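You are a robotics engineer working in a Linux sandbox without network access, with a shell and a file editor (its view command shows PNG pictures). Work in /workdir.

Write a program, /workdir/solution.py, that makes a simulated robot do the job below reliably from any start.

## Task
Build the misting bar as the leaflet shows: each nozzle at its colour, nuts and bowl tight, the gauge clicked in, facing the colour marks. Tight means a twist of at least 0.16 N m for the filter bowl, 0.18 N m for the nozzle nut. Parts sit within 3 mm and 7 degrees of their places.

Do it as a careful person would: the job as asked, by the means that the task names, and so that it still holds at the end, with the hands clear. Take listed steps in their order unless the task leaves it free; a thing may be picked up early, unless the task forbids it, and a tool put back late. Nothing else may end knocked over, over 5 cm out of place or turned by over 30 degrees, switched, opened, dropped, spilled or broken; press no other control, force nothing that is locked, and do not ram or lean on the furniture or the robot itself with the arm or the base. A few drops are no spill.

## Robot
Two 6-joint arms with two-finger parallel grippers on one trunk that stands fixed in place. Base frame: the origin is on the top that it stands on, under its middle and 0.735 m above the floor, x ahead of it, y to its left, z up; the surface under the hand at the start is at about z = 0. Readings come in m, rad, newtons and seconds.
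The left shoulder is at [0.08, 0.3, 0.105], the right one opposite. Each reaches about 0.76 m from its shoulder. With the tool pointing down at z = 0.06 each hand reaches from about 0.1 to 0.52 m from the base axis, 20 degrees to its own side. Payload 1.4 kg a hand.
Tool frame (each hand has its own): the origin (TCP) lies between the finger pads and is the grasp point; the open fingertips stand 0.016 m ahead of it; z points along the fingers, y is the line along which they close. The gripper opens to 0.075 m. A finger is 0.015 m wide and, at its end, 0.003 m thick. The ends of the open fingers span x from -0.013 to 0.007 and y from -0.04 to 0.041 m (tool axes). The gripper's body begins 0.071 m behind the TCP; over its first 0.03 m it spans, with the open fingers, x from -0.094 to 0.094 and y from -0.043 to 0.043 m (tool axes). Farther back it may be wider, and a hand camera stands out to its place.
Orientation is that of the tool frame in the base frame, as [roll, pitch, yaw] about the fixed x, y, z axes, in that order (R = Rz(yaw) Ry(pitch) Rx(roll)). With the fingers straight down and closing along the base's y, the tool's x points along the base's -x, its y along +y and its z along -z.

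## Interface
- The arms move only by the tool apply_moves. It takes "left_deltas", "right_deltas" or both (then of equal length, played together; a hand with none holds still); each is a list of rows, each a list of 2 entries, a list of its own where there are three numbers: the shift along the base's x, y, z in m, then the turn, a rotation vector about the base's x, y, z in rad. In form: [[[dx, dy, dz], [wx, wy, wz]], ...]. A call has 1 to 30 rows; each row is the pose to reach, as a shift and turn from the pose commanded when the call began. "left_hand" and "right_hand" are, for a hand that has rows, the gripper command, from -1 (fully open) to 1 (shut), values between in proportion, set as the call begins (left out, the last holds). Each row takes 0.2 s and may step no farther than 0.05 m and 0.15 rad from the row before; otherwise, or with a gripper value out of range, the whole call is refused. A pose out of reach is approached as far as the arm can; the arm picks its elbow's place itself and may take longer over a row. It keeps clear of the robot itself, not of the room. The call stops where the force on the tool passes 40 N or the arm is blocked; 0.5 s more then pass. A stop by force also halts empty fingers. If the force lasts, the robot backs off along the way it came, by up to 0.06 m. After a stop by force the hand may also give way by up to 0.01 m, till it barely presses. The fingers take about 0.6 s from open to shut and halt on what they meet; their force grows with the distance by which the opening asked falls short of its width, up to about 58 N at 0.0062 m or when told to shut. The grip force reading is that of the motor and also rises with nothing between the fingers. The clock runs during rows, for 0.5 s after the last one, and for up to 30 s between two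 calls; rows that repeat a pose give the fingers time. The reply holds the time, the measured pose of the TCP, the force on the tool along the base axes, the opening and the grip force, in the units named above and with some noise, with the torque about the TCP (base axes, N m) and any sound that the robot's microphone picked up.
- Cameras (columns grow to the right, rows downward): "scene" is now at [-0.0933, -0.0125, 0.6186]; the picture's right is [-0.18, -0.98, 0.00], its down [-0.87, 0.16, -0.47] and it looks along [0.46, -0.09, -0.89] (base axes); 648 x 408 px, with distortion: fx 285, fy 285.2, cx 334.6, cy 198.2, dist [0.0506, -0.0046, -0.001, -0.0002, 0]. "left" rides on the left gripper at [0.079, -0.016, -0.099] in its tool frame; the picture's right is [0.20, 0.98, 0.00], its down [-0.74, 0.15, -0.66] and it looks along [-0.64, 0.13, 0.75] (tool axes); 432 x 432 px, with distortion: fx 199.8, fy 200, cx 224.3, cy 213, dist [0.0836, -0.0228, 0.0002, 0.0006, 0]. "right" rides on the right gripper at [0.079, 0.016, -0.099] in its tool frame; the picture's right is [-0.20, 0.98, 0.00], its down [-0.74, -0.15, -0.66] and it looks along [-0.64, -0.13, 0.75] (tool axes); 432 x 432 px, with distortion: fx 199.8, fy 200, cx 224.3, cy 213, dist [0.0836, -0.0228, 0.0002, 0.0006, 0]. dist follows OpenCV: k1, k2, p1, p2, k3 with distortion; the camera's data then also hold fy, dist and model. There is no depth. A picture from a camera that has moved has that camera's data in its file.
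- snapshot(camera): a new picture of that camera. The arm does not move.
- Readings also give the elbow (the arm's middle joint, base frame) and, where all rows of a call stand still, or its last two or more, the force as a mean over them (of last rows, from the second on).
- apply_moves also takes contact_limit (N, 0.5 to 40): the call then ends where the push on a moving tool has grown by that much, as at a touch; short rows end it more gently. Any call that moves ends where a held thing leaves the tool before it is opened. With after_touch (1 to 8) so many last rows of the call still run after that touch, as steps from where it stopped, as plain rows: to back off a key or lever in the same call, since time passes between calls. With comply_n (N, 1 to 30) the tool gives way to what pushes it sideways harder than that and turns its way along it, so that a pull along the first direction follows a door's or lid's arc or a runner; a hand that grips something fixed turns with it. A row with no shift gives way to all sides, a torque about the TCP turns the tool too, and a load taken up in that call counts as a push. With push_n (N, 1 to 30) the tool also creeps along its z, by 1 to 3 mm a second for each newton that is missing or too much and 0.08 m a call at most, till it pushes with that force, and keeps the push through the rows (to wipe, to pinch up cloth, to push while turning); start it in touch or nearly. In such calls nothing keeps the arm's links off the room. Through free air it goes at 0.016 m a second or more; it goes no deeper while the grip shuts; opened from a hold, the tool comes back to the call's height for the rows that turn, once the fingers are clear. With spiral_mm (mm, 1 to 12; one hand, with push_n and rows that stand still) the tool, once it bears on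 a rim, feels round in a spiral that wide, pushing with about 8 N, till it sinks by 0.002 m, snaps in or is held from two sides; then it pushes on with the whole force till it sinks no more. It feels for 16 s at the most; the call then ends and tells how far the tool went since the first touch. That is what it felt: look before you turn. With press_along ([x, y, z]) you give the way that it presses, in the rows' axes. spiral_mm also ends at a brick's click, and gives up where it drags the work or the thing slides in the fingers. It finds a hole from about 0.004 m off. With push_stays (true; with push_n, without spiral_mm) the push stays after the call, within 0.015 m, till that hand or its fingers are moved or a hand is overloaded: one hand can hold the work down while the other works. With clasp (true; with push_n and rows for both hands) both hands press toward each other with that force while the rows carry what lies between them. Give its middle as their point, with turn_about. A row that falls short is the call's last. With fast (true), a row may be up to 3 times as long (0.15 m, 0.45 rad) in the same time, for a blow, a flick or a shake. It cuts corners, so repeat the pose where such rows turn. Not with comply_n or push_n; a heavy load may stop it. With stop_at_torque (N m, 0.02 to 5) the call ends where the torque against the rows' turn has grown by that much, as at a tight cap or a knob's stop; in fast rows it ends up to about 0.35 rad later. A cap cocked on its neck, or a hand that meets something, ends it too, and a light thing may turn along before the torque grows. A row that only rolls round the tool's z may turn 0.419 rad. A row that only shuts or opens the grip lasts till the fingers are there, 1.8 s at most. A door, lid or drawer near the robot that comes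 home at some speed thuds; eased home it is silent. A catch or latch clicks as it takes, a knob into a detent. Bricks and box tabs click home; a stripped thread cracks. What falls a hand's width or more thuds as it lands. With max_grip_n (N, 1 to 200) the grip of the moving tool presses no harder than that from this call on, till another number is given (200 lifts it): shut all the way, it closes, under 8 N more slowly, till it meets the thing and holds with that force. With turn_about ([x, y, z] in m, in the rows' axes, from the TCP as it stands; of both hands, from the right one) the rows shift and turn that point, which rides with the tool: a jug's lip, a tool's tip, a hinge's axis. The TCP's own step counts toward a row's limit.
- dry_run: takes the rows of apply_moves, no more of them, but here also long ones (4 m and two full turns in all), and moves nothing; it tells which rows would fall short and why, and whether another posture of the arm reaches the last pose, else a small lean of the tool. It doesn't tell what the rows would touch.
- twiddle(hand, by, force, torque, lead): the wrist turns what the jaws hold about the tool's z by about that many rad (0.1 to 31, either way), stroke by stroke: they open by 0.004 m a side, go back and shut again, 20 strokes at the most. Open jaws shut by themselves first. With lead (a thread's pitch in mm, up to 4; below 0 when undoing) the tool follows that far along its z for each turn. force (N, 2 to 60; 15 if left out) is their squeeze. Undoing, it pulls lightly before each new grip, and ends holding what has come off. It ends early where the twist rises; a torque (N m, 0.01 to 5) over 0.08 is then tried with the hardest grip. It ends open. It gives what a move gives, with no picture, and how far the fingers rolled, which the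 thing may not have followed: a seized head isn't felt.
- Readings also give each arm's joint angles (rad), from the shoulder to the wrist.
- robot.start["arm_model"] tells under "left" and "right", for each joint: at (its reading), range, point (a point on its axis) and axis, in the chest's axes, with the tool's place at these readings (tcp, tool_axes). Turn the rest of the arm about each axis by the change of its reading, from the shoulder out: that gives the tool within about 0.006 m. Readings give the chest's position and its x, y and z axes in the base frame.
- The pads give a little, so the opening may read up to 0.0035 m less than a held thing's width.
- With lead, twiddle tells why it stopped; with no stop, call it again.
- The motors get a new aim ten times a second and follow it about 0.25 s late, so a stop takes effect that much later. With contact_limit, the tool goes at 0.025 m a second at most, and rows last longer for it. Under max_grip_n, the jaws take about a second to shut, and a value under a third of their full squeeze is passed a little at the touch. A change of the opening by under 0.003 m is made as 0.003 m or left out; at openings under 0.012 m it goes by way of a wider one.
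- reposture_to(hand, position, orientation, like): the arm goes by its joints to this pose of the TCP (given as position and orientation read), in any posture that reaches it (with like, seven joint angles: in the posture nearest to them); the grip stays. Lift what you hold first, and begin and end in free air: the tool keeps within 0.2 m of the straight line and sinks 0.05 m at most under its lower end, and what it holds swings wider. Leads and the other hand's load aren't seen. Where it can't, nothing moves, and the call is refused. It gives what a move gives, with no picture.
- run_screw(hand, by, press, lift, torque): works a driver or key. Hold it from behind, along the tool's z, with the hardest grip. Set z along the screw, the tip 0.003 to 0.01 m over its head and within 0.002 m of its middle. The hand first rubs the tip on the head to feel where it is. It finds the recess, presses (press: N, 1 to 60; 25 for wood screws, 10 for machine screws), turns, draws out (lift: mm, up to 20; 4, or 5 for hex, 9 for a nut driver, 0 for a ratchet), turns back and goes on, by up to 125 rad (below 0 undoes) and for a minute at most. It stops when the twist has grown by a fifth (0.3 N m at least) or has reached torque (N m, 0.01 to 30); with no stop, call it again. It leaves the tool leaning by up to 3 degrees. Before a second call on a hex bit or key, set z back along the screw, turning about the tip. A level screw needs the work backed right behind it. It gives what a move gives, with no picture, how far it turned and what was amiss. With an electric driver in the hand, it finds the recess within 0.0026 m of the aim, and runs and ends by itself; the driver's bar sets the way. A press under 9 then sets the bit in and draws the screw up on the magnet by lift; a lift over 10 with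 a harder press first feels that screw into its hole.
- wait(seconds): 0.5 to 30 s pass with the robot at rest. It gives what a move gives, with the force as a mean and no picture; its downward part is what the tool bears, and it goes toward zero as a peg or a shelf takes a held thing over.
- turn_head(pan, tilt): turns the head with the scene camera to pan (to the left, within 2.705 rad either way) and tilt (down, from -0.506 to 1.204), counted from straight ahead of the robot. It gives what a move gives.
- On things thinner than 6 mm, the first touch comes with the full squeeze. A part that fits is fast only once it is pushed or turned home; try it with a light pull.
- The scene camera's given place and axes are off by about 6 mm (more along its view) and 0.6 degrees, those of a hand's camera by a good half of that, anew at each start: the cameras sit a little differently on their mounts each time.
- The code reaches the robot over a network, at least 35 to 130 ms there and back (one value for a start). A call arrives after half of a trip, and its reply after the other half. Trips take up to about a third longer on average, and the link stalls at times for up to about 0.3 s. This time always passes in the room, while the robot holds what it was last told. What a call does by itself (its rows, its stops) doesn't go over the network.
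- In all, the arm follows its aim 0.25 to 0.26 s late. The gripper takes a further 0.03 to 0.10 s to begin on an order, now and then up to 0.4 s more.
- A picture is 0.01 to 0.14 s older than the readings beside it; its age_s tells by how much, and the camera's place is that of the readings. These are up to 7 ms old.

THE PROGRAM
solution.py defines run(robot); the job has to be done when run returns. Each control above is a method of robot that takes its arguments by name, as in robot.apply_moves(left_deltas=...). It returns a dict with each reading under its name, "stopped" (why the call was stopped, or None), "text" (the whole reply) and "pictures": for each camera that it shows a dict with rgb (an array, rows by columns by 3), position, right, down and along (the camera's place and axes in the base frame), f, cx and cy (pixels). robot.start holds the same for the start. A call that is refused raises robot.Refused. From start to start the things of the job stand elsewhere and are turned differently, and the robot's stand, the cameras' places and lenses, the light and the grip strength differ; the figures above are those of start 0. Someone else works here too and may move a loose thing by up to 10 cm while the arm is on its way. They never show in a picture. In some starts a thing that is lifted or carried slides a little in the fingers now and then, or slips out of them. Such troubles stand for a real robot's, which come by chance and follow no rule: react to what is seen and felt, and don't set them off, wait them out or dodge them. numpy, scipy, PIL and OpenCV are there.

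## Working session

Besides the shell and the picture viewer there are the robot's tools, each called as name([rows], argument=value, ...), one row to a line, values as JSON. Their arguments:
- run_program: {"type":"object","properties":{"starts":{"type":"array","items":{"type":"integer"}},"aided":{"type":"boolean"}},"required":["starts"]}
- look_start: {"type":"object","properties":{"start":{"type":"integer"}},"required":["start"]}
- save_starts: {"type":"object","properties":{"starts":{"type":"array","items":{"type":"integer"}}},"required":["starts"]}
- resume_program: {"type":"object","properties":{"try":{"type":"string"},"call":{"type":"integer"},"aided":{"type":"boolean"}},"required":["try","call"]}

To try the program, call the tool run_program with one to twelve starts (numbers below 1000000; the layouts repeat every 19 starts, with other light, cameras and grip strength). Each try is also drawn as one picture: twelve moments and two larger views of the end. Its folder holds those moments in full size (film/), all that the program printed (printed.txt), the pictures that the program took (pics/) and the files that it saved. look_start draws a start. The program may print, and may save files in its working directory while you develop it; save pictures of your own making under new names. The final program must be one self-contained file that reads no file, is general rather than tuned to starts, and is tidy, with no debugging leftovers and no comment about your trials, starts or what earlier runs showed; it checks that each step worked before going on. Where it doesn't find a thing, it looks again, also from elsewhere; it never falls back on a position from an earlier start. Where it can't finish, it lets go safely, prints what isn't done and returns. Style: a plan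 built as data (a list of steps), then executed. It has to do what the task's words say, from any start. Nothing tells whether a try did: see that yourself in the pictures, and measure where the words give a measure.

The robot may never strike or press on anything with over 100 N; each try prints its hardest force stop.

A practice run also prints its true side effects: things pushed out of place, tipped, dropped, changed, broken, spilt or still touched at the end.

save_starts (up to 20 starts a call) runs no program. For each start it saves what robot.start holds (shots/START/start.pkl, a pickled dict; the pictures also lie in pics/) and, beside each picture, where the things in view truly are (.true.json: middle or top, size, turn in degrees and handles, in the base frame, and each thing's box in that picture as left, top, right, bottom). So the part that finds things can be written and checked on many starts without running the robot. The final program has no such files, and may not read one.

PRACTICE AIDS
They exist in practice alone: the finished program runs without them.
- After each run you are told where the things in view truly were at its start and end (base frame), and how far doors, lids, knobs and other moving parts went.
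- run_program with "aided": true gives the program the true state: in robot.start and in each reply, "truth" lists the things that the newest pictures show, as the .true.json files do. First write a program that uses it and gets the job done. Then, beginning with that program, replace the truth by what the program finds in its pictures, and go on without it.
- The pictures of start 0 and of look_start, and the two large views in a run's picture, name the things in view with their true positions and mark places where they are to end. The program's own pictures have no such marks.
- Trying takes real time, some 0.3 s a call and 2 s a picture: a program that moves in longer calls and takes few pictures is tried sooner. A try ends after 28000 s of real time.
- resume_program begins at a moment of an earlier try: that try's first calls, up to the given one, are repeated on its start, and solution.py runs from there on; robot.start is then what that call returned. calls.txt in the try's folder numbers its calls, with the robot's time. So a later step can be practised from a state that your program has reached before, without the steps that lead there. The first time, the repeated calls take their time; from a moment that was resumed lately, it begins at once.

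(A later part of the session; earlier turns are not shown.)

```bash
cd /workdir; cat src/m7_plan.py; cat src/m3_models.py
```

```text
from m6_arm import *  # dev

# ---------------------------------------------------------------- planning: clearances, routes, grasps

UNDERSIDE = unit(np.array([way for way in itertools.product((-1, 0, 1), (-1, 0, 1), (-1, 0)) if any(way)], float))


@functools.lru_cache(None)
def hand_points(width, fine=False):
    """Points all over the hand at an opening in mm, and the clearance that each must keep."""
    sections = np.array([(s[0][2], s[0][0], s[3][0], s[0][1], s[3][1]) for s in FINGER_SECTIONS[::-1]], float)
    points = []
    for z in range(16, -69, -2) if fine else (16, 9, 1, -10, -23, -36, -52, -68):
        back, front, inner, outer = (np.interp(z, sections[:, 0], column) for column in sections.T[1:])
        points += [(x, side * (width / 2 + y), z) for side in (-1, 1) for y in (inner, outer)
                   for x in np.linspace(back, front, int((front - back) / (2 if fine else 7 - z / 10)) + 2)]
    points += itertools.product(np.linspace(-96, 8, 6), np.linspace(-45, 45, 5), [-70])
    points += itertools.product((-96, -44, 8), (-45, 0, 45), (-100, -135, -170))
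    points += itertools.product((40, 70, 96), (-36, 0, 36), (-76, -100, -130))
    points = np.array(points) * MM
    return points, (np.interp(points[:, 2], [-0.06, 0.016], [6, 0.3]) + np.interp(points[:, 0], [-0.09, -0.03], [6, 0])) * MM


def balls(hand, q):
    """The arm as balls, from the shoulder to the fingertips: centres and radii."""
    tool, (root, elbow, forearm, wrist, motor) = chain(hand, q)
    centres = [root, (2 * root + elbow) / 3, (root + 2 * elbow) / 3, elbow, (elbow + forearm) / 2, forearm, wrist, motor,
               tool([-0.044, 0, -0.1]), tool([0.079, 0, -0.099]), tool([-0.02, 0, -0.04]), tool.p]
    return np.stack(centres, -2), np.array([50, 45, 45, 55, 50, 50, 45, 40, 60, 30, 50, 30]) * MM


def self_room(hand, q):
    """Distance of the hand's corners from its own upper arm, the column and the feet of the arms."""
    def from_rod(a, b):
        a, way = np.atleast_2d(a)[:, None], np.atleast_2d(b - a)[:, None]
        share = np.clip(((corners - a) * way).sum(-1) / (way**2).sum(-1), 0, 1)
        return norm(corners - a - share[..., None] * way, axis=-1)

    tool, (root, elbow, *_) = chain(hand, q)
    half = np.array([(-5, 34, -6), (-35, 22, -44), (-78, 50, -63), (-6, 48, -64), (-46, 20, -126)])
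    corners = tool(np.r_[half, half * [1, -1, 1], [(81, -17 * SIDE[hand], -118), (42, -19 * SIDE[hand], -95)]] * MM)
    beyond = abs(np.stack([corners[..., 0] - 0.06, abs(corners[..., 1]) - 0.3, corners[..., 2]], -1)) - [0.053, 0.122, 0.079]
    return np.min([from_rod(root, elbow) - 0.065, from_rod(0.018 * X, np.array([-0.198, 0, 0.5])) - 0.064,
                   norm(np.maximum(beyond, 0), axis=-1) + np.minimum(beyond.max(-1), 0)], (0, 2))


@dataclass
class Grasps:
    """The ways to hold a kind of part: tool poses in its frame, with width, tilt from its axis, style and cost."""
    tool: Pose
    width: np.ndarray
    tilt: np.ndarray
    style: np.ndarray
    cost: np.ndarray


@functools.lru_cache(None)
def grasps_of(kind):
    rows, style = [], 0
    for width, level, overs in kind.holds:
        pads = hand_points(round(width), True)[0]
        for spin, over in itertools.product((0,) if kind.round else (0, 180), overs):
            style += 1
            for tilt in np.arange(-175, 181, 5) * DEG:
                R = about(Z, spin * DEG) @ about(Y, -tilt) @ DOWN
                tool = Pose(level * MM * Z + R @ np.array([-1, 0, over - 16]) * MM, R)
                if kind.model.distance(np.r_[tool(pads), tool(pads) - 3 * MM * Z]).min() > -0.8 * MM:
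                    rows.append((tool.p, R, width * MM, tilt, style, 0.5 * (1 - over / overs[0])))
    p, R, *rest = map(np.array, zip(*rows))
    return Grasps(Pose(p, R), *rest)


@dataclass(eq=False)
class Hole:
    """Where a part's foot goes in: the mouth in the frame of a body, how far below the mouth the part is let go,
    the heights above the mouth at which the foot is lined up, how far off the middle it may be, and the part
    that has to be there already."""
    body: Body
    mouth: np.ndarray
    depth: float
    hovers: tuple = (0.004,)
    play: float = 0.0008
    under: Part = None


@dataclass(eq=False)
class Station:
    """A pose in which a part is taken or put.

    lift: the straight way up from it. slack: how far the part may lean when let go there.
    tilt: how far the tool may lean from the part's axis. gap: how much wider than the part the fingers open."""
    pose: Pose
    lift: float = 0.02
    slack: float = 0.0
    tilt: float = np.pi
    cost: float = 0.0
    gap: float = 0.013
    hole: Hole = None

    @property
    def filling(self):
        """Whether the part goes into a close hole here, which the camera should then see from the side."""
        return self.hole is not None and self.hole.play < 0.0015

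    @property
    def rise(self):
        """How much farther the shoulder swings the hand up after the lift."""
        return max(self.hole.hovers[0] + 0.01, 0.03) if self.hole else 0.04 - self.lift


class Planner:
    """Finds clear routes, grasps, and places to put a part down for a better grasp."""

    TRANSIT = 0.075
    EFFORT = np.array([1.5, 1.5, 1.2, 0.8, 0.8, 0.6])

    def __init__(self, arms):
        self.arms = arms
        self.lookouts = {arm: self.postures(arm.hand) for arm in arms}

    @staticmethod
    def postures(hand, count=5000):
        """A stock of postures with the hand above everything on the bench."""
        swing, reach, height, tilt, lean, roll = np.random.default_rng(0).uniform(
            (-1.5, 0.1, 0.11, -0.3, -0.4, -1.9), (1.6, 0.56, 0.24, 0.9, 0.4, 1.9), (count, 6)).T
        facing = about(Z, SIDE[hand] * swing)
        place = shoulder(hand) * [1, 1, 0] + facing[:, :, 0] * reach[:, None] + np.outer(height, Z)
        q = inverse(hand, Pose(place, facing @ about(Y, -tilt) @ about(X, lean) @ about(Z, roll) @ DOWN))
        return q[joint_room(q) > 0.12]

    @staticmethod
    def hand_room(arm, q, width, terrain, load=None):
        """Clearance to spare over the bench in each of these postures, with the points of a load in the tool's frame."""
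        points, margins = hand_points(round(width / MM))
        if load is not None:
            points, margins = np.r_[points, load], np.r_[margins, np.zeros(len(load))]
        centres, radii = balls(arm.hand, arm.rig.true(q))
        shell = centres[:, 4:8, None] + arm.rig.base + (radii[4:8, None, None] + 0.003) * UNDERSIDE
        return np.minimum((terrain.clearance(arm.rig.tool(q)(points)) - margins).min(-1), terrain.clearance(shell).min((1, 2)))

    def body_room(self, arm, q, terrain, others=False, leeway=0.0):
        """Clearance to spare from the walls and the robot itself in each of these postures.

        others: whether the other arm counts where it is now, rather than out of the way."""
        centres, radii = balls(arm.hand, q)
        spare = [((point - arm.rig.base - centres[:, 1:]) @ normal - radii[1:]).min(1) - 0.02 for point, normal in terrain.walls]
        apart = self.apart(arm, q, arm.other.q if others else HOMES[0])
        return np.min(spare + [self_room(arm.hand, q) - 0.008 * (1 - leeway), apart - 0.04 + 0.008 * leeway], 0)

    def room(self, arm, q, width, terrain, load=None, others=False):
        return np.minimum(self.hand_room(arm, q, width, terrain, load), self.body_room(arm, q, terrain, others))

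    @staticmethod
    def apart(arm, q, other_q):
        """Distance of one arm in each of these postures from the other arm in one posture."""
        centres, radii = balls(arm.hand, q)
        return (norm(centres[:, :, None] - balls(arm.other.hand, other_q)[0], axis=-1) - radii[:, None] - radii).min((1, 2))

    def route(self, arm, goal, width, terrain, load=None):
        """Joint waypoints that take the arm clear of everything to the goal, or None."""
        ends = np.array([arm.links, goal])
        if self.body_room(arm, ends[1:], terrain, True, 1.0)[0] < -0.006:
            return None
        tools, spare = arm.rig.tool(ends), self.room(arm, ends, width, terrain, load, True)
        tips = np.vstack([hand_points(round(width / MM))[0][::3]] + [load] * (load is not None))
        lowest = tools(tips)[..., 2].min(1)

        def clear(q, want):
            poses = arm.rig.tool(q)
            away = poses.p[:, None] - tools.p
            floor = np.minimum((lowest - 0.01 + np.maximum(norm(away[..., :2], axis=-1) - 0.025, 0)).min(1), self.TRANSIT)
            need = np.minimum((spare - 2 * MM + 0.1 * norm(away, axis=-1)).min(1), want)
            return (poses(tips)[..., 2].min(1) >= floor) & (self.room(arm, q, width, terrain, load, True) >= need)

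        def passable(a, b, want):
            path = subdivided(arm.hand, np.array([a, b]), 0.012, 0.08)
            return clear(path[::4], want).all() and clear(path, want).all()

        lifts = [ends - SHOULDER * angle for angle in (0.07, 0.15, 0.26, 0.42)]
        lifts += [arm.rig.joints(tools.shifted(rise * Z)) for rise in (0.02, 0.045, 0.08, 0.13)]
        stock = self.lookouts[arm]
        detours = stock[np.argsort(norm((stock[:, None] - ends) * self.EFFORT, axis=-1).sum(1))[:400:6]]
        for want, extra in itertools.product((0.016, 0.007), ([], [detours, HOMES])):
            nodes = np.vstack(lifts + extra)
            nodes = nodes[joint_room(nodes) >= min(joint_room(ends).min(), 0.02)]
            nodes = np.vstack([ends, nodes[clear(nodes, want)] if len(nodes) else nodes])
            costs, checked = norm((nodes[:, None] - nodes) * self.EFFORT, axis=-1) + 0.05, set()
            for _ in range(400):
                before = dijkstra(costs, indices=1, return_predecessors=True)[1]
                if before[0] < 0:
                    break
                way = [0]
                while way[-1] != 1:
                    way.append(before[way[-1]])
                for leg in sorted(set(zip(way, way[1:])) - checked, key=min):
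                    checked.add(leg)
                    if not passable(*nodes[list(leg)], want):
                        costs[leg] = costs[leg[::-1]] = 0
                        break
                else:
                    return nodes[way[1:]]
        return None

    def rate(self, arm, tools, width, station, terrain, leeway=0.0):
        """Cost of using each of these tool poses at the station; infinite where the arm cannot.

        leeway, from 0 to 1, eats into the safety margins."""
        cost = np.full(len(tools.p), np.inf)
        i = np.flatnonzero((tools.axis[:, 2] < 0.1 * leeway - 0.35) & (abs(tools.R[:, 2, 1]) < 0.65))
        if not len(i):
            return cost
        q, lifted = arm.rig.joints(tools[i]), arm.rig.joints(tools[i].shifted(station.lift * Z))
        reach = np.minimum(joint_room(q), joint_room(lifted) + 0.04)
        i, q, lifted, reach = (values[reach > 0.09 - 0.05 * leeway] for values in (i, q, lifted, reach))
        raised = lifted - np.outer(station.rise / norm((tools.p[i] - shoulder(arm.hand))[:, :2], axis=1), SHOULDER)
        for each in np.unique(width[i]):
            k = width[i] == each
            spare = np.min([self.hand_room(arm, q[k], each + station.gap, terrain) + 0.003 * leeway]
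                           + [self.body_room(arm, at[k], terrain, False, leeway) for at in (q, lifted, raised)], 0)
            lean, sight = angle_between(tools.axis[i[k]], -Z), tools.R[i[k], 2] @ unit(arm.rig.mount.p)
            cost[i[k]] = (np.where(spare > 0, 0.8 * np.exp(-np.maximum(spare, 0) / 0.002), np.inf)
                          + 1.5 * np.exp(-reach[k] / 0.15) + 0.8 * lean**2 + 3 * tools.R[i[k], 2, 1] ** 2
                          + 0.05 * q[k, 5] ** 2 + 0.5 * (q[k, 4] - np.pi / 2) ** 2 + 3 * np.minimum(q[k, 1] + 0.1, 0) ** 2
                          + 4 * np.minimum(sight - 0.5, 0) ** 2 + 8 * np.maximum(sight - 0.92, 0) * station.filling)
        return cost

    @staticmethod
    def spins(kind, pose, count=24):
        """The poses that are the same to this kind of part, beginning with the one whose y is level."""
        if not kind.round:
            return Pose(pose.p[None], pose.R[None])
        level = turn_onto(Z, pose.axis) @ about(Z, np.arctan2(pose.axis[1], pose.axis[0]))
        return Pose(np.tile(pose.p, (count, 1)), level @ about(Z, np.arange(count) * 2 * np.pi / count))

    def options(self, arm, kind, station, terrain, leeway):
        """For each grasp of the kind, its least cost at the station and the tool pose that has it."""
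        grasps, spins = grasps_of(kind), self.spins(kind, station.pose, 72 if leeway else 24)
        tools = spins[:, None] @ grasps.tool
        usable = np.broadcast_to(abs(grasps.tilt) <= station.tilt + 1e-6, tools.p.shape[:2])
        cost, widths = np.full(usable.shape, np.inf), np.broadcast_to(grasps.width, usable.shape)
        cost[usable] = self.rate(arm, tools[usable], widths[usable], station, terrain, leeway)
        return cost.min(0), tools[cost.argmin(0), np.arange(cost.shape[1])]

    def first_leg(self, kind, source, goal, tiers, options, shunned):
        """The arm, grasp, tool pose and station of the first carry on the best way from source to goal, or None.

        tiers: groups of stations on the way, each tried only if those before offer no good way.
        options: gives each arm's options at a station. shunned: (arm, tool pose) of grasps that have failed."""
        grasps = grasps_of(kind)
        leaning = abs((grasps.tilt[:, None] - grasps.tilt + np.pi) % (2 * np.pi) - np.pi)
        leaning[grasps.style[:, None] != grasps.style] = np.inf
        stations, takes, puts, leg = [], [], [], None
        for good, tier in zip((3.5, 7.0, np.inf), itertools.chain([[source, goal]], tiers)):
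            for station in tier:
                found = options(station)
                penalty = np.where(leaning <= station.slack + 1e-6, 2.5 * np.minimum(leaning, 1), np.inf)
                stations.append(station)
                takes.append(np.array([cost + grasps.cost for cost, _ in found]))
                puts.append(np.array([(cost + penalty).min(1) + station.cost for cost, _ in found]))
                if station is source:
                    tools = [tool for _, tool in found]
                    for arm, tool in shunned:
                        a = self.arms.index(arm)
                        takes[0][a] += 1.5 * (norm(tools[a].minus(tool)[:, 3:], axis=1) < 12 * DEG)
            legs = np.array([[(take + put).min() for put in puts] for take in takes])
            rest = np.where(np.arange(len(stations)) == 1, 0, np.inf)
            for _ in range(3):
                rest[2:] = (legs + rest).min(1)[2:]
            best = (legs[0] + rest).argmin()
            total = legs[0, best] + rest[best]
            if total < np.inf:
                a, g = np.unravel_index((takes[0] + puts[best]).argmin(), takes[0].shape)
                leg = self.arms[a], g, tools[a][g], stations[best]
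                S.total = total  # dev
            if total < good:
                break
        return leg

    def way(self, part, goal, tiers, terrain, shunned):
        """The first carry for a part, with the width to which the fingers open; or None.

        Where no square grasp fits, the fingers come askew and turn the part as they close."""
        kind = part.kind
        centre = part.pose(kind.holds[0][1] * MM * Z)
        options = functools.lru_cache(None)(
            lambda station, leeway: [self.options(arm, kind, station, terrain, leeway) for arm in self.arms])
        for leeway, skew in ((0, 0), (0.5, 0), (1, 0), (1, 25), (1, -25), (1, 45), (1, -45)):
            source = Station(part.pose.turned(about(Z, skew * DEG), centre), gap=0.013 + 0.0003 * abs(skew) * kind.round)
            leg = self.first_leg(kind, source, goal, tiers, lambda s: options(s, leeway * (s in (source, goal))), shunned)
            if leg:
                arm, grasp, tool, station = leg
                width = grasps_of(kind).width[grasp]
                S.grasp = grasp, leeway, skew  # dev
                return arm, tool, width, min(width + source.gap, arm.OPEN), station
        return None

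    def put_pose(self, arm, station, terrain):
        """The best tool pose for putting the held part at the station, or None."""
        kind, in_hand = arm.part.kind, arm.in_hand
        leans = np.arange(-station.slack, station.slack + 1e-6, 5 * DEG)
        tools = self.spins(kind, station.pose)[:, None] @ Pose(np.zeros((len(leans), 3)), about(in_hand.R[1], leans)) @ in_hand.inv
        tools = Pose(tools.p.reshape(-1, 3), tools.R.reshape(-1, 3, 3))
        if not station.hole:
            parts = tools @ in_hand
            tools = tools.shifted((station.pose(kind.model.centre) - parts(kind.model.centre)) * [1, 1, 0])
            points = (tools @ in_hand)(kind.model.points)
            tools = tools.shifted(Z * (terrain.under(points) - points[..., 2]).max(1)[:, None])
        for leeway in (0.0, 0.5, 1.0):
            cost = self.rate(arm, tools, np.full(len(tools.p), arm.width), station, terrain, leeway)
            cost += 2.5 * np.tile(abs(leans), len(cost) // len(leans)) + 0.15 * norm(tools.minus(arm.tool)[:, 3:], axis=1)
            if cost.min() < np.inf:
                return tools[cost.argmin()]
        return None

    def stroke(self, kind, foot, terrain):
        """The arm and tool poses of the best clockwise stroke for screwing a part down, or None."""
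        (width, level, *_), best = kind.turning, (0, None)
        for arm, tilt in itertools.product(self.arms, (0, 5, 10, 15, 20)):
            outward = foot - shoulder(arm.hand)
            yaws = np.arctan2(outward[1], outward[0]) + np.arange(100, -101, -5) * DEG
            R = about(Y, -tilt * DEG) @ DOWN
            tools = Pose(foot, about(Z, yaws)) @ Pose((level + 6) * MM * Z + R @ np.array([-1, 0, -10]) * MM, R)
            q = arm.rig.joints(tools)
            free = joint_room(q) > 0.12
            if free.any():
                raised = q[free] - SHOULDER * 0.04 / norm(outward[:2])
                free[free] = np.minimum(self.room(arm, q[free], (width + 14) * MM, terrain) - 0.004,
                                        self.body_room(arm, raised, terrain)) > 0
                run = max(np.split(np.arange(len(q)), np.flatnonzero(~free)), key=len)
                run = run[free[run]]
                if len(run) > 8 and 5 * len(run) - 3 * tilt + 100 > best[0]:
                    best = 5 * len(run) - 3 * tilt + 100, (arm, tools[run])
        return best[1]
from m2_vision import *  # dev

# ---------------------------------------------------------------- the kit and the robot as solids (mm)

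MARKS = ("red", "yellow", "green", "blue")
PORT_Y = (0, -56, -112, -168)
PORT_TOP, GAUGE_Y, GAUGE_TOP, FILTER_Y = 79, 60.1, 74.5, 128.1
NOZZLE_RACK = [(-130.3, -387 + 50 * i, 21.6, 6.7) for i in range(4)]  # x, y, z and width of each hole's mouth
STRAINER_RACK = [(-130.3, 213.3 + 50 * i, 29.7, 12.3) for i in range(4)]
GAUGE_BLOCK = [(89.3, 258, 26.2, 9.3)]
TABLE_X, TABLE_Y = (-445, 355), (-655, 525)


def bar_model(marks=MARKS):
    """The bar. Its origin is on the table under the nozzle port next to the gauge; the marks lie toward -x."""
    pieces = box((-50.6, 39.2), (-201.7, 178), (9, 19.4), "plate")
    pieces += lathe([(-201.3, -184, 29.5, 29.5, "pipe"), (-184, 158.1, 25.1, 25.1, "pipe"),
                     (158.1, 164.2, 23.8, 23.8, "orange"), (164.2, 186, 17.5, 13.3, "orange")], (0, 0, 43), Y)
    for y, colour in zip(PORT_Y, marks):
        pieces += box((-47.3, -23.4), (y - 21, y + 21), (19.4, 19.5), colour)
        pieces += lathe([(29.2, 60.8, 30.3, 30, "pipe"), (60.8, PORT_TOP, 18.9, 18.9, "pipe"),
                         (PORT_TOP, PORT_TOP + 0.05, 12.1, 12.1, "bore")], (0, y, 0))
    pieces += lathe([(45, 59.3, 21.9, 21.9, "pipe"), (59.3, GAUGE_TOP, 17.7, 17.7, "blue"),
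                     (GAUGE_TOP, GAUGE_TOP + 0.05, 8.4, 8.4, "pit")], (0, GAUGE_Y, 0))
    pieces += lathe([(21.3, 65.7, 44.1, 49, "black"), (65.7, 67, 44.7, 46.2, "seal"),
                     (67, PORT_TOP, 34.6, 34.6, "black"), (PORT_TOP, PORT_TOP + 0.05, 24.5, 24.5, "pit")],
                    (0, FILTER_Y, 0))
    for y in (88, -28, -140):
        pieces += box((-16.5, 16.5), (y - 4.4, y + 4.4), (19.4, 48), "black")
    return Model(pieces)


def board_model():
    """The work board with its racks and the gauge's block, in the frame of a bar that lies in its middle."""
    pieces = box((-185.3, 142.6), (-441.2, 417.2), (0, 9), "wood")
    for holes in (NOZZLE_RACK, STRAINER_RACK, GAUGE_BLOCK):
        (x, first, top, _), last = holes[0], holes[-1][1]
        pieces += box((x - 12, x + 12), (first - 16, last + 16), (9, top), "rack")
        for _, y, _, bore in holes:
            pieces += lathe([(top, top + 0.05, bore, bore, "hole")], (x, y, 0))
    return Model(pieces)


def surroundings_model():
    """The leaflet on its stand and the end of the table where other things are kept, in the board's frame."""
    outline = ((160, 0), (160, 14), (250, 272), (362, 272), (362, 0))
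    return Model(hull([(x, y, z) for y in (-227, 203) for x, z in outline], "unknown")
                 + box((-200, 130), (TABLE_Y[0], -480), (0, 60), "unknown"))


def backdrop_model():
    """The walls at two edges of the table and the floor beyond the other two, in the board's frame."""
    (near, far), (right, left), wide = TABLE_X, TABLE_Y, (-2000, 2000)
    return Model(box((far, 2000), wide, (-9, 900), "unknown") + box(wide, (left, 2000), (-9, 900), "unknown")
                 + box((-2000, near), wide, (-9, 1), "unknown") + box(wide, (-2000, right), (-9, 1), "unknown"))


def stand_model():
    """The robot's column and the feet of its arms."""
    pieces = lathe([(0, 30, 125, 125, "unknown"), (30, 500, 70, 70, "unknown")], (-15, 0, 0))
    for y in (-300, 300):
        pieces += box((18, 102), (y - 106, y + 106), (0, 12), "unknown")
        pieces += lathe([(0, 75, 84, 84, "unknown")], (60, y, 0))
    return Model(pieces)


FINGER_SECTIONS = [[(x, y, 16) for x in (-4.4, 6.4) for y in (0, 2.6)],
                   [(x, y, -10.7) for x in (-31, 6.7) for y in (0.3, 7.2)],
                   [(x, y, -36) for x in (-56, 6.8) for y in (3, 17.5)],
                   [(x, y, -68) for x in (-88, 10) for y in (3, 32)]]


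def hand_model(width):
    """The gripper at this opening. Only the ends of the fingers are true enough to be fitted to pictures."""
    pieces = box((-96, 6), (-62, 62), (-150, -64), "unknown")
    for side in (-1, 1):
        for near, far, material in zip(FINGER_SECTIONS, FINGER_SECTIONS[1:], ("finger", "finger", "unknown")):
            pieces += hull([(x, side * (width / MM / 2 + y), z) for x, y, z in near + far], material)
    return Model(pieces)


def limb_model(hand, q, with_hand):
    """An arm as rough rods."""
    tool, links = chain(hand, q)
    ends = links[:4] + [tool([-0.044, 0, -0.09])]
    rods = [(a, b, 105) for a, b in zip(ends, ends[1:])][:4 if with_hand else 2]
    if with_hand:
        rods += [(tool([-0.04, 0, -0.11]), tool([-0.03, 0, -0.03]), 170),
                 (tool([-0.02, 0, -0.04]), tool([-0.005, 0, 0.0]), 120),
                 (tool([0, 0, -0.12]), tool([0.085, 0, -0.1]), 65)]
    return Model([piece for a, b, d in rods
                  for piece in lathe([(-25, norm(b - a) / MM + 25, d, d, "unknown")], a / MM, unit(b - a))])


@dataclass(eq=False)
class Kind:
    """A kind of part. Its frame stands on the middle of its foot, with z up as it goes on the bar.

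    shade: the materials by which it is spotted. rests: the ways it can lie, as tips about y in degrees.
    holds: (width, level, how far the fingertips may pass that level), for fingers that close along its y.
    parkings: (tip, by how much it may lean when let go) for putting it down. squeeze: the grip force for it.
    sockets: the holes on the board that it can stand in. stem: length and width of what goes into them.
    turning: width, level of the fingertips, and the grip forces for running it down its thread and for tightening."""
    name: str
    model: Model
    shade: tuple
    rests: tuple
    holds: tuple
    parkings: tuple
    squeeze: float
    sockets: tuple = ()
    stem: tuple = (0, 0)
    turning: tuple = None
    round: bool = True


def nozzle_kind(colour):
    shape = [(0, 3.7, 4.8, 4.8), (3.7, 6.7, 17.8, 17.8), (6.7, 25.2, 11.7, 11.7), (25.2, 30.8, 11.7, 7)]
    return Kind(colour + " nozzle", Model(lathe([row + (colour,) for row in shape])), (colour,), (0, 30, 99),
                ((11.7, 18, (7, 4)), (11.7, 21.5, (5,))), ((99, 20),), 20, tuple(NOZZLE_RACK + STRAINER_RACK), (3.7, 4.8))


PALE, DARK = ("white", "mesh"), ("black",)
NOZZLES = {colour: nozzle_kind(colour) for colour in MARKS}
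STRAINER = Kind("strainer", Model(lathe([(0, 3, 5.5, 10.3, "gauze"), (3, 16.2, 10.3, 10.3, "gauze"),
                                         (16.2, 20.9, 18, 18, "white"), (20.9, 20.95, 6.6, 6.6, "bore")])),
                PALE, (0, 39, 76, 180), ((17.8, 18.6, (5.5, 3.5, 1.8)),), ((76, 20),), 22,
                tuple(STRAINER_RACK), (16.2, 10.3))
NUT = Kind("nut", Model(lathe([(0.45, 0.5, 20, 20, "pit"), (0.5, 17.2, 29, 29, "black"),
                               (17.2, 20.3, 29, 26.6, "black"), (20.3, 20.35, 12.8, 12.8, "pit")])),
           DARK, (0, 28, 90, 180), ((28.5, 11, (7, 4)),), ((0, 25), (90, 10)), 20, turning=(28.5, 5, 28, 40))
SCREEN = Kind("screen", Model(lathe([(0, 0.5, 22.4, 22.4, "mesh"), (0.5, 5, 22.9, 22.9, "band"),
                                     (5, 24.2, 22.4, 22.4, "mesh"), (24.2, 28.8, 22.9, 22.9, "band"),
                                     (28.8, 48, 22.4, 22.4, "mesh"), (48, 52.5, 22.9, 22.9, "band"),
                                     (52.5, 53, 22.4, 22.4, "mesh")])),
              PALE, (0, 90), ((22.6, 42, (12, 6)),), ((0, 10), (90, 20)), 15)
BOWL = Kind("bowl", Model(lathe([(-0.05, 0, 36.8, 36.8, "pit"), (0, 16, 48.5, 48.5, "black"),
                                 (16, 57, 42.5, 42.5, "glass"), (57, 60, 42.5, 37, "glass")])),
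            DARK, (0, 93, 180), ((48.5, 9, (6,)), (42, 34, (12,))), ((0, 20), (93, 20)), 20, turning=(42, 32, 22, 30))
GAUGE = Kind("gauge", Model(lathe([(0, 12, 7.7, 7.7, "brass"), (12, 24, 13.6, 13.6, "brass")])
                            + lathe([(-10.35, -10.3, 38, 38, "white"), (-10.3, 10.3, 42, 42, "black")], (0, 0, 44), X)),
             DARK, (0, -90, 90), ((42, 44, (10, 6)),), ((-90, 20),), 30, tuple(GAUGE_BLOCK + STRAINER_RACK), (12, 7.7),
             round=False)
```

```bash
cd /workdir; for r in 40 50; do echo "#### $r"; sed -n '/===== screen in the filter head/,$p' runs/017_start$r/log.txt | grep -v "cal \|sight\|trim" | cut -c1-175 | head -62; done
```

```text
#### 40
[470 967s c144] ===== screen in the filter head
[470 967s c145] --- leg left tilt 10 style 1 (0, 0) total 0.2 [ 0.31 -0.21  2.28  0.84  1.55  0.04] goal
[472 972s c146] recheck 1.42 screen [271.4 231.2  34.9] tip 1 | err [ 1.4  0.2 -1.1] tilt 0 yaw -172.0 true [270. 231.  36.]
[472 972s c146] GONE -0.79 bowl [274.4 313.9  33.5] tip 94 | err [ 0.4 -0.1  0.5] tilt 93 yaw 167.0 true [274. 314.  33.]
[472 972s c147] found 1.06 bowl [262.9 272.7  32.3] tip 93 | err [ 1.9  0.7 -0.7] tilt 93 yaw -109.0 true [261. 272.  33.]
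[472 972s c147] !!! there is no room for the fingers at the screen
[472 972s c147] ===== screen in the filter head
[472 972s c147] --- leg left tilt 10 style 1 (0, 0) total 0.4 [ 0.38 -0.21  2.28  0.97  1.38 -1.25] goal
[474 978s c148] recheck 1.35 screen [271.  230.7  35.4] tip 1 | err [ 1.  -0.3 -0.6] tilt 0 yaw -172.0 true [270. 231.  36.]
[474 978s c149] found 0.78 strainer [125.8  38.8   7.6] tip 76 | err [ -6.2 -13.2   0.6] tilt 77 yaw -5.0 true [132.  52.   7.]
[476 981s c149] last 0.76 screen [271.5 229.8  35. ] tip 2 | err [ 1.5 -1.2 -1. ] tilt 0 yaw -172.0 true [270. 231.  36.]
[478 986s c149]     sink 4.3 -0.3 0.1
[479 987s c149]     sink -0.3 -0.2 -0.3
[479 987s c149] pick at [-0.9  0.3 -0.3] [1.  2.  0.1]
[480 988s c149] gripped 0.0218 0.022600000000000002
[482 990s c149] held 0.80 [ 0.2  0.5 -1.2] [-0.3 -0.6  0.1] screen [272.  230.3  65.4] tip 3 | err [2.  0.3 0.4] tilt 1 yaw -168.0 true [270. 230.  65.]
[484 992s c149] held 0.85 [-0.1  0.1 -0.2] [-0.2 -0.2  0. ] screen [325.7  69.1 119.8] tip 3 | err [ 1.7  0.1 -0.2] tilt 2 yaw -159.0 true [324.  69. 120.]
[484 992s c150]   over [ 0.5 -1.3  0. ] turn 0.4 lean 0 tool 9
[487 996s c150] held 0.88 [-0.1  0.1  0.1] [-0.1  0.   0. ] screen [325.9  68.8 108.1] tip 1 | err [ 1.9 -0.2 -0.9] tilt 1 yaw -159.0 true [324.  69. 109.]
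[487 996s c150]   line up [-0.5  1.5] 3.0 tip 0.9
[490 1006s c150] undone ['screen in the filter head', 'bowl screwed over the screen']
#### 50
[312 625s c87] ===== screen in the filter head
[312 625s c89] --- leg left tilt 15 style 1 (0, 0) total 0.2 [ 0.33 -0.07  2.17  0.79  1.53 -0.05] goal
[314 630s c90] recheck 1.45 screen [308.  209.6  34.7] tip 2 | err [ 2.  -0.4 -1.3] tilt 0 yaw -109.0 true [306. 210.  36.]
[316 632s c90] last 0.65 screen [308.9 209.   34.5] tip 2 | err [ 2.9 -1.  -1.5] tilt 0 yaw -109.0 true [306. 210.  36.]
[318 637s c90]     sink 5.1 0.0 -0.6
[319 638s c90]     sink 1.0 0.3 0.3
[320 639s c90]     sink -0.1 -0.4 0.4
[320 639s c90] pick at [ 0.2  0.1 -0.1] [1.1 1.6 0.3]
[321 641s c90] gripped 0.0221 0.022600000000000002
[323 642s c90] held 0.83 [ 0.7 -0.2 -1.2] [ 0.8 -0.1 -0.1] screen [308.2 209.8  65.3] tip 3 | err [ 2.2 -0.2 -0.7] tilt 1 yaw -109.0 true [306. 210.  66.]
[325 645s c90] held 0.89 [ 0.2 -0.1 -0.5] [ 0.2 -0.  -0. ] screen [376.  118.  123.4] tip 3 | err [ 2.  -0.  -0.6] tilt 1 yaw -107.0 true [374. 118. 124.]
[325 645s c91]   over [ 0.5 -2.5 -0. ] turn 0.4 lean 0 tool 13
[328 648s c91] held 0.81 [-0.2 -0.1  0.5] [ 0.2  0.2 -0. ] screen [376.6 117.9 108.1] tip 1 | err [ 2.6 -0.1 -0.9] tilt 2 yaw -107.0 true [374. 118. 109.]
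[328 648s c91]   line up [-0.7  2.8] 2.5 tip 0.8
[330 651s c91] held 0.82 [ 0.1 -0.  -0.1] [-0.  -0.1 -0. ] screen [376.  120.8 108.2] tip 0 | err [ 3.   0.8 -0.8] tilt 2 yaw -107.0 true [373. 120. 109.]
[330 651s c92]   line up [0.6 0.4] 2.8 tip 0.2
[330 651s c92]   tap 0
[331 653s c92]     sink 10.7 0.6 -0.3
[332 654s c92]     sink 9.6 -0.3 1.9
[333 655s c92]     sink 9.3 0.3 4.5
[333 655s c92]   sunk 1.7 [-1.2 -1.1 -1.7] bearing 4.5 False
[334 673s c92]   <apply_moves>  the left tool went since the first touch: [-0.0001, -0.0004, -0.0018]
[334 673s c92]    spiral [ 2.6 -0.9 -2.4] [ 7.6 -2.8  8.8]
[335 674s c92]     sink 6.6 -0.4 2.1
[335 674s c92]   sunk 4.4 [ 1.6 -2.  -4.4] bearing 2.1 True
[336 674s c92]    doubt hold 0.41 1.6
[336 674s c93] held 0.78 [ 4.9  0.3 -3.8] [-0.3  9.6  0.2] screen [374.5 120.3 102.7] tip 5 | err [-0.5  0.3 -1.3] tilt 8 yaw -101.0 true [375. 120. 104.]
[339 679s c94] inspect 1 -0.10 [ 0.2 -0.1  5.6] False screen [376.5 120.3 100.6] tip 1 | err [ 1.5  0.3 -3.4] tilt 8 yaw -101.0 true [375. 120. 104.]
[342 684s c95] inspect 2 0.11 [ 0.2 -0.   5.7] False screen [376.4 120.5 100.7] tip 1 | err [ 1.4  0.5 -3.3] tilt 8 yaw -101.0 true [375. 120. 104.]
[344 692s c98] inspect 3 -0.09 [ 0.2 -0.   5.7] False screen [376.4 120.5 100.7] tip 1 | err [ 1.4  0.5 -3.3] tilt 8 yaw -101.0 true [375. 120. 104.]
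[344 692s c98] !!! the screen is not in its place
[344 692s c98] ===== screen in the filter head
[346 696s c99] inspect 1 -0.20 [0.4 0.  1.7] True screen [376.3 120.1  96.7] tip 0 | err [ 1.3  0.1 -7.3] tilt 8 yaw -101.0 true [375. 120. 104.]
[348 703s c102] inspect 2 -0.27 [ 0.4 -0.2  1.4] True screen [376.2 119.8  96.4] tip 0 | err [ 1.2 -0.2 -7.6] tilt 8 yaw -101.0 true [375. 120. 104.]
[348 703s c102] missing ['screen'] 0
[350 710s c103] found 1.57 screen [485.8 107.5  18.5] tip 94 | err [ 0.8 -0.5 -2.5] tilt 90 yaw 76.0 true [485. 108.  21.]
[350 710s c103] missing [] 0
[350 710s c108] --- leg left tilt 125 style 2 (1, -45) total 6.5 [ 0.35  0.56  1.55  0.57  1.25 -0.58] (array([248.8,  21.2,  20.4]), False)
[352 719s c108] recheck 1.35 screen [486.5 107.2  18.8] tip 92 | err [ 1.5 -0.8 -2.2] tilt 90 yaw 76.0 true [485. 108.  21.]
[354 721s c109] last 0.55 screen [486.7 107.7  19.4] tip 92 | err [ 1.7 -0.3 -1.6] tilt 90 yaw 76.0 true [485. 108.  21.]
[356 726s c109]     sink 6.5 -0.5 0.5
[357 727s c109]     sink 0.9 0.4 0.6
[358 728s c109]     sink 0.9 -0.2 0.9
[359 729s c109]     sink 0.7 0.4 1.1
[360 730s c109]     sink 0.7 0.1 1.3
[361 731s c109]     sink 0.7 -0.2 1.6
[362 732s c109]     sink 0.7 -0.0 1.8
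[362 732s c109] pick at [-0.   0.   0.7] [ 0.4  1.2 -0.2]
[363 733s c109] gripped 0.0311 0.022600000000000002
[365 736s c109] !!! the fingers missed the screen
[365 736s c109] ===== screen in the filter head
[365 736s c114] --- leg left tilt 120 style 2 (1, -45) total 7.4 [ 0.37  0.59  1.48  0.65  1.29 -0.58] (array([248.8,  21.2,  20.4]), False)
[367 743s c115] recheck 1.07 screen [481.5 120.1  22.5] tip 90 | err [-1.5  3.1  2.5] tilt 90 yaw 60.0 true [483. 117.  20.]
[367 743s c115] !!! has moved
[367 743s c116] --- leg left tilt -60 style 2 (0, 0) total 4.1 [ 0.25  0.46  1.7   0.53  1.19 -0.02] (array([255.7, 118.2,   9. ]), False)
[369 748s c117] recheck 1.57 screen [482.9 117.4  19.8] tip 88 | err [-0.1  0.4 -0.2] tilt 90 yaw 60.0 true [483. 117.  20.]
[371 750s c117] last 0.65 screen [482.4 117.9  20.6] tip 88 | err [-0.6  0.9  0.6] tilt 90 yaw 60.0 true [483. 117.  20.]
[374 758s c117]     sink 8.6 -0.2 1.0
[375 759s c117]     sink 1.8 0.2 0.6
[376 760s c117]     sink 1.8 0.1 1.4
[377 761s c117]     sink 1.6 0.1 2.0
[378 762s c117]     sink 1.5 0.0 2.6
```

```bash
cd /workdir; for r in 38 39 40 43 47 48 50 51 52 53 54 55; do echo "#### $r"; grep -E "=====|sunk|spiral|  tap [1-9]|!!!" runs/017_start$r/log.txt | grep -v "missed\|apply_moves" | uniq -f3 | cut -c1-100 | awk '{ $1=""; $3=""; print }' | awk '/=====/{h=$0; next} {if(h!=""){printf "%s\n", h; h=""} print "    " $0}' | head -40; done | cut -c1-90
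```

```text
#### 38
 140s  ===== strainer in the yellow port
     192s  sunk 10.7 [ -0.5 -0.5 -10.7] bearing 2.4 False
 196s  ===== yellow nozzle on its strainer
     451s  sunk 0.1 [ 0.2 0.3 -0.1] bearing 3.4 False
     485s  !!! the strainer has left its place
 502s  ===== yellow nozzle on its strainer
     510s  !!! has moved
#### 39
 130s  ===== strainer in the red port
     154s  !!! the strainer is not where it was
 154s  ===== strainer in the red port
     231s  sunk 13.0 [ -0.2 0.5 -13. ] bearing 0.6 False
 235s  ===== red nozzle on its strainer
     321s  sunk -0.2 [-0.3 1. 0.2] bearing 3.4 False
     363s  sunk 5.0 [-0.9 -0.5 -5. ] bearing 0.5 False
 367s  ===== nut screwed over the red nozzle
     431s  sunk 2.6 [-0.5 0. -2.6] bearing 3.0 False
     447s  sunk 2.7 [-0.6 0.3 -2.7] bearing 2.6 True
 586s  ===== gauge clicked in, facing the marks
     666s  sunk 11.6 [ -1.6 4.3 -11.6] bearing 2.1 False
     724s  sunk 10.7 [ -1. 0.9 -10.7] bearing -0.3 False
 734s  ===== screen in the filter head
     768s  sunk 10.9 [ -0. 0.5 -10.9] bearing 0.6 False
 772s  ===== bowl screwed over the screen
     818s  sunk 1.4 [-0.9 -0.4 -1.4] bearing 2.4 False
     836s  sunk 2.0 [-0.8 0.2 -2. ] bearing 3.6 True
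#### 40
 220s  ===== strainer in the green port
     257s  sunk 11.3 [ 0.3 -0.3 -11.3] bearing 0.2 False
 260s  ===== green nozzle on its strainer
     585s  sunk 2.4 [-0. 2.6 -2.4] bearing 3.1 False
     639s  sunk 4.0 [ 0.3 0. -4. ] bearing 2.1 False
 644s  ===== nut screwed over the green nozzle
     688s  sunk 3.7 [-0.2 0.2 -3.7] bearing 2.4 False
 811s  ===== gauge clicked in, facing the marks
     886s  sunk 3.9 [-0.3 2.8 -3.9] bearing 3.3 False
     888s  tap 1
     891s  sunk 3.1 [-0.5 2.9 -3.1] bearing 4.0 False
     905s  tap 2
     910s  sunk 12.0 [ -0. 1.4 -12. ] bearing 2.7 False
     957s  sunk 10.0 [ -0.9 0.7 -10. ] bearing -1.4 False
 967s  ===== screen in the filter head
     972s  !!! there is no room for the fingers at the screen
#### 43
 154s  ===== strainer in the blue port
     208s  sunk 5.8 [-0.3 1. -5.8] bearing 5.1 False
 211s  ===== blue nozzle on its strainer
     251s  sunk 4.2 [-0. -0.7 -4.2] bearing 1.0 False
 254s  ===== nut screwed over the blue nozzle
     275s  !!! the nut slipped out of the fingers
 276s  ===== nut screwed over the blue nozzle
     322s  sunk 3.2 [-0.1 0. -3.2] bearing 2.8 False
 452s  ===== gauge clicked in, facing the marks
     475s  !!! the gauge cannot be put there as it is held
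 490s  ===== gauge clicked in, facing the marks
     540s  sunk 13.0 [ -1.6 0.7 -13. ] bearing -0.9 False
     604s  sunk 11.5 [ -0.9 -0.4 -11.5] bearing -1.0 False
 613s  ===== screen in the filter head
     655s  sunk 1.4 [-0.6 -0.1 -1.4] bearing 3.9 False
     667s  spiral [-9.4 5.8 -0.7] [ 2.3 -1.4 3.7]
     669s  !!! the left hand is too far off its aim
 680s  ===== screen in the filter head
     722s  sunk 1.9 [-0.2 0.2 -1.9] bearing 2.4 False
     725s  spiral [ 2.6 5.4 -8.5] [ 0.5 -0.2 1.9]
     725s  sunk 10.4 [ 2.4 5.7 -10.4] bearing -4.1 True
 731s  ===== bowl screwed over the screen
     778s  !!! the bowl is not where it was
 778s  ===== bowl screwed over the screen
     849s  sunk 0.1 [-0.2 0.5 -0.1] bearing 2.8 False
     866s  spiral [ 5.3 -2.1 -4.2] [-6.1 -0.9 6.9]
     866s  sunk 4.3 [ 5.1 -1.6 -4.3] bearing -3.8 True
#### 47
 221s  ===== strainer in the green port
     268s  sunk 10.0 [ 0.9 -0.6 -10. ] bearing 2.7 False
 272s  ===== green nozzle on its strainer
     321s  sunk 1.3 [ 1.8 -1.2 -1.3] bearing 3.0 False
     357s  sunk 4.1 [ 0.3 -1.3 -4.1] bearing 1.2 False
 361s  ===== nut screwed over the green nozzle
     401s  sunk 3.6 [-0.3 0.5 -3.6] bearing 2.3 False
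 540s  ===== gauge clicked in, facing the marks
     594s  sunk 11.5 [ -1.5 1.9 -11.5] bearing 0.5 False
     609s  !!! has moved
     612s  !!! the gauge is not where it was
 612s  ===== gauge clicked in, facing the marks
     678s  sunk 10.1 [ -0.8 0.4 -10.1] bearing -0.9 False
 688s  ===== screen in the filter head
     726s  sunk 0.8 [-0.4 0. -0.8] bearing 2.3 False
     738s  sunk 10.3 [ 2.8 0.1 -10.3] bearing 0.7 True
 746s  ===== bowl screwed over the screen
     819s  sunk 0.8 [-0.8 0. -0.8] bearing 3.0 False
     836s  sunk 1.5 [-0.4 -0.6 -1.5] bearing 3.4 True
#### 48
 142s  ===== strainer in the yellow port
     211s  sunk 10.6 [ 1.3 0.1 -10.6] bearing 2.9 False
 215s  ===== yellow nozzle on its strainer
     295s  sunk -0.4 [-0.1 0.6 0.4] bearing 2.7 False
     340s  sunk 4.8 [-0. 0.2 -4.8] bearing 0.8 False
 344s  ===== nut screwed over the yellow nozzle
     386s  sunk 3.8 [ 0.6 0. -3.8] bearing 2.1 False
 519s  ===== gauge clicked in, facing the marks
     530s  !!! there is no room for the fingers at the gauge
 533s  ===== gauge clicked in, facing the marks
     588s  !!! the gauge slipped out of the fingers
 589s  ===== gauge clicked in, facing the marks
     655s  sunk 13.6 [ -1.1 1.8 -13.6] bearing -1.3 False
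     708s  sunk -0.8 [-0.2 0.1 0.8] bearing 2.0 False
     727s  sunk -0.7 [-0.3 1.2 0.7] bearing 3.2 True
     755s  tap 1
     758s  sunk -0.3 [-0.4 -0. 0.3] bearing 2.5 False
     778s  sunk 9.7 [-0.6 -3.5 -9.7] bearing 2.0 True
 788s  ===== screen in the filter head
     832s  sunk 9.2 [ 0.7 -1. -9.2] bearing 2.5 False
 835s  ===== bowl screwed over the screen
     921s  sunk 2.1 [ 0.4 -0.1 -2.1] bearing 2.7 False
     939s  sunk 2.7 [ 1.4 -1. -2.7] bearing 2.1 True
#### 50
 136s  ===== strainer in the red port
     186s  sunk 11.8 [ -0.5 0.5 -11.8] bearing 0.2 False
 190s  ===== red nozzle on its strainer
     229s  sunk 3.4 [ 0.2 -0.1 -3.4] bearing 1.6 False
 233s  ===== nut screwed over the red nozzle
     277s  sunk 3.5 [ 0.3 -0.4 -3.5] bearing 1.5 False
 410s  ===== gauge clicked in, facing the marks
     419s  !!! has moved
     516s  sunk 4.9 [-2.6 0.6 -4.9] bearing 2.6 False
     541s  tap 1
     544s  sunk 4.8 [-1.9 0.5 -4.8] bearing 2.2 False
     546s  tap 2
     549s  sunk 4.5 [-1.6 0.9 -4.5] bearing 3.3 False
     571s  tap 3
     575s  sunk 11.3 [ -0.2 2.5 -11.3] bearing -1.7 False
     616s  sunk 10.7 [ -1.4 0.2 -10.7] bearing -0.8 False
 625s  ===== screen in the filter head
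     655s  sunk 1.7 [-1.2 -1.1 -1.7] bearing 4.5 False
     673s  spiral [ 2.6 -0.9 -2.4] [ 7.6 -2.8 8.8]
     674s  sunk 4.4 [ 1.6 -2. -4.4] bearing 2.1 True
     692s  !!! the screen is not in its place
 692s  ===== screen in the filter head
     743s  !!! has moved
 798s  ===== screen in the filter head
     829s  sunk 2.1 [ 1. 0. -2.1] bearing 3.4 False
     832s  spiral [ 7.4 -4.3 -8.3] [0. 0.1 0.4]
     832s  sunk 10.3 [ 8.3 -4.3 -10.3] bearing -4.0 True
 851s  ===== bowl screwed over the screen
     860s  !!! has moved
     928s  sunk 0.6 [-0.2 0.5 -0.6] bearing 4.4 False
     945s  spiral [-2.6 -0.7 -1.8] [ 7.1 2.6 11.9]
     948s  sunk 2.8 [-2.8 -0.1 -2.8] bearing 3.1 True
#### 51
 186s  ===== strainer in the red port
     220s  sunk 11.4 [ -0.4 0.4 -11.4] bearing -0.2 False
 224s  ===== red nozzle on its strainer
     262s  sunk -0.3 [-0.5 0.6 0.3] bearing 3.6 False
     297s  sunk 4.4 [ 0. -0. -4.4] bearing -0.3 False
 302s  ===== nut screwed over the red nozzle
     364s  sunk 3.3 [-0.4 -0.2 -3.3] bearing 2.3 False
 495s  ===== gauge clicked in, facing the marks
     606s  !!! the gauge is nowhere to be seen
 606s  ===== gauge clicked in, facing the marks
     724s  !!! the gauge is nowhere to be seen
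 724s  ===== gauge clicked in, facing the marks
     830s  !!! the gauge is nowhere to be seen
 830s  ===== gauge clicked in, facing the marks
     933s  !!! the gauge is nowhere to be seen
#### 52
 130s  ===== strainer in the green port
     205s  sunk 9.1 [ 0.5 1.5 -9.1] bearing 3.3 False
 208s  ===== green nozzle on its strainer
     329s  !!! the right arm was stopped: blocked
#### 53
 139s  ===== strainer in the blue port
     211s  sunk 9.7 [ 0.9 1.2 -9.7] bearing 3.0 False
 215s  ===== blue nozzle on its strainer
     248s  sunk 4.4 [-0.3 -0.3 -4.4] bearing -0.6 False
 252s  ===== nut screwed over the blue nozzle
     308s  sunk 4.2 [ 1. 0.7 -4.2] bearing 2.1 False
 452s  ===== gauge clicked in, facing the marks
     502s  sunk 12.0 [ -4. 4.3 -12. ] bearing -1.3 False
     509s  !!! the gauge is not where it was
 509s  ===== gauge clicked in, facing the marks
     640s  !!! there is no way to take the gauge
 640s  ===== gauge clicked in, facing the marks
     653s  !!! there is no way to take the gauge
 653s  ===== gauge clicked in, facing the marks
     796s  !!! the gauge is nowhere to be seen
 796s  ===== gauge clicked in, facing the marks
     910s  !!! the gauge is nowhere to be seen
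 910s  ===== gauge clicked in, facing the marks
     925s  !!! the gauge is not where it was
#### 54
 161s  ===== strainer in the yellow port
     173s  !!! the strainer is not where it was
 173s  ===== strainer in the yellow port
     180s  !!! has moved
     222s  sunk 10.3 [ -0.1 -0.5 -10.3] bearing 3.0 False
 225s  ===== yellow nozzle on its strainer
     262s  sunk 4.8 [-0.4 -0.8 -4.8] bearing 0.9 False
 266s  ===== nut screwed over the yellow nozzle
     313s  sunk 3.4 [-0.3 0.1 -3.4] bearing 2.5 False
 478s  ===== gauge clicked in, facing the marks
     487s  !!! has moved
     572s  sunk 11.2 [ -1. -1.3 -11.2] bearing 2.1 False
     621s  sunk 11.0 [ -0.9 0.8 -11. ] bearing -1.3 False
 632s  ===== screen in the filter head
     669s  sunk 11.2 [ 0.7 -0.2 -11.2] bearing -0.1 False
 678s  ===== bowl screwed over the screen
     687s  !!! has moved
     790s  sunk 1.2 [-0.1 0.3 -1.2] bearing 3.3 False
     807s  sunk 0.9 [ 0.7 0.6 -0.9] bearing 2.6 True
#### 55
 130s  ===== strainer in the red port
     194s  sunk 10.9 [ 0.1 -0.1 -10.9] bearing 2.4 False
 198s  ===== red nozzle on its strainer
     239s  sunk 3.8 [-0.1 -0.2 -3.8] bearing 2.3 False
 243s  ===== nut screwed over the red nozzle
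     280s  sunk 2.8 [-0.8 -0.4 -2.8] bearing 3.1 False
     295s  sunk 2.9 [-1. 0. -2.9] bearing 3.0 True
 431s  ===== gauge clicked in, facing the marks
     452s  !!! the gauge cannot be put there as it is held
 471s  ===== gauge clicked in, facing the marks
     526s  sunk 10.4 [ -1.5 -0.5 -10.4] bearing 2.6 False
     570s  sunk 10.2 [ -1.2 0.6 -10.2] bearing 0.1 False
 579s  ===== screen in the filter head
     678s  sunk 11.1 [ 0.9 -0.3 -11.1] bearing 0.7 False
 682s  ===== bowl screwed over the screen
     687s  !!! the bowl is not where it was
 687s  ===== bowl screwed over the screen
     779s  sunk 2.3 [ 0.4 0.2 -2.3] bearing 3.1 False
     793s  sunk 3.1 [ 1.3 0.9 -3.1] bearing 2.3 True
```

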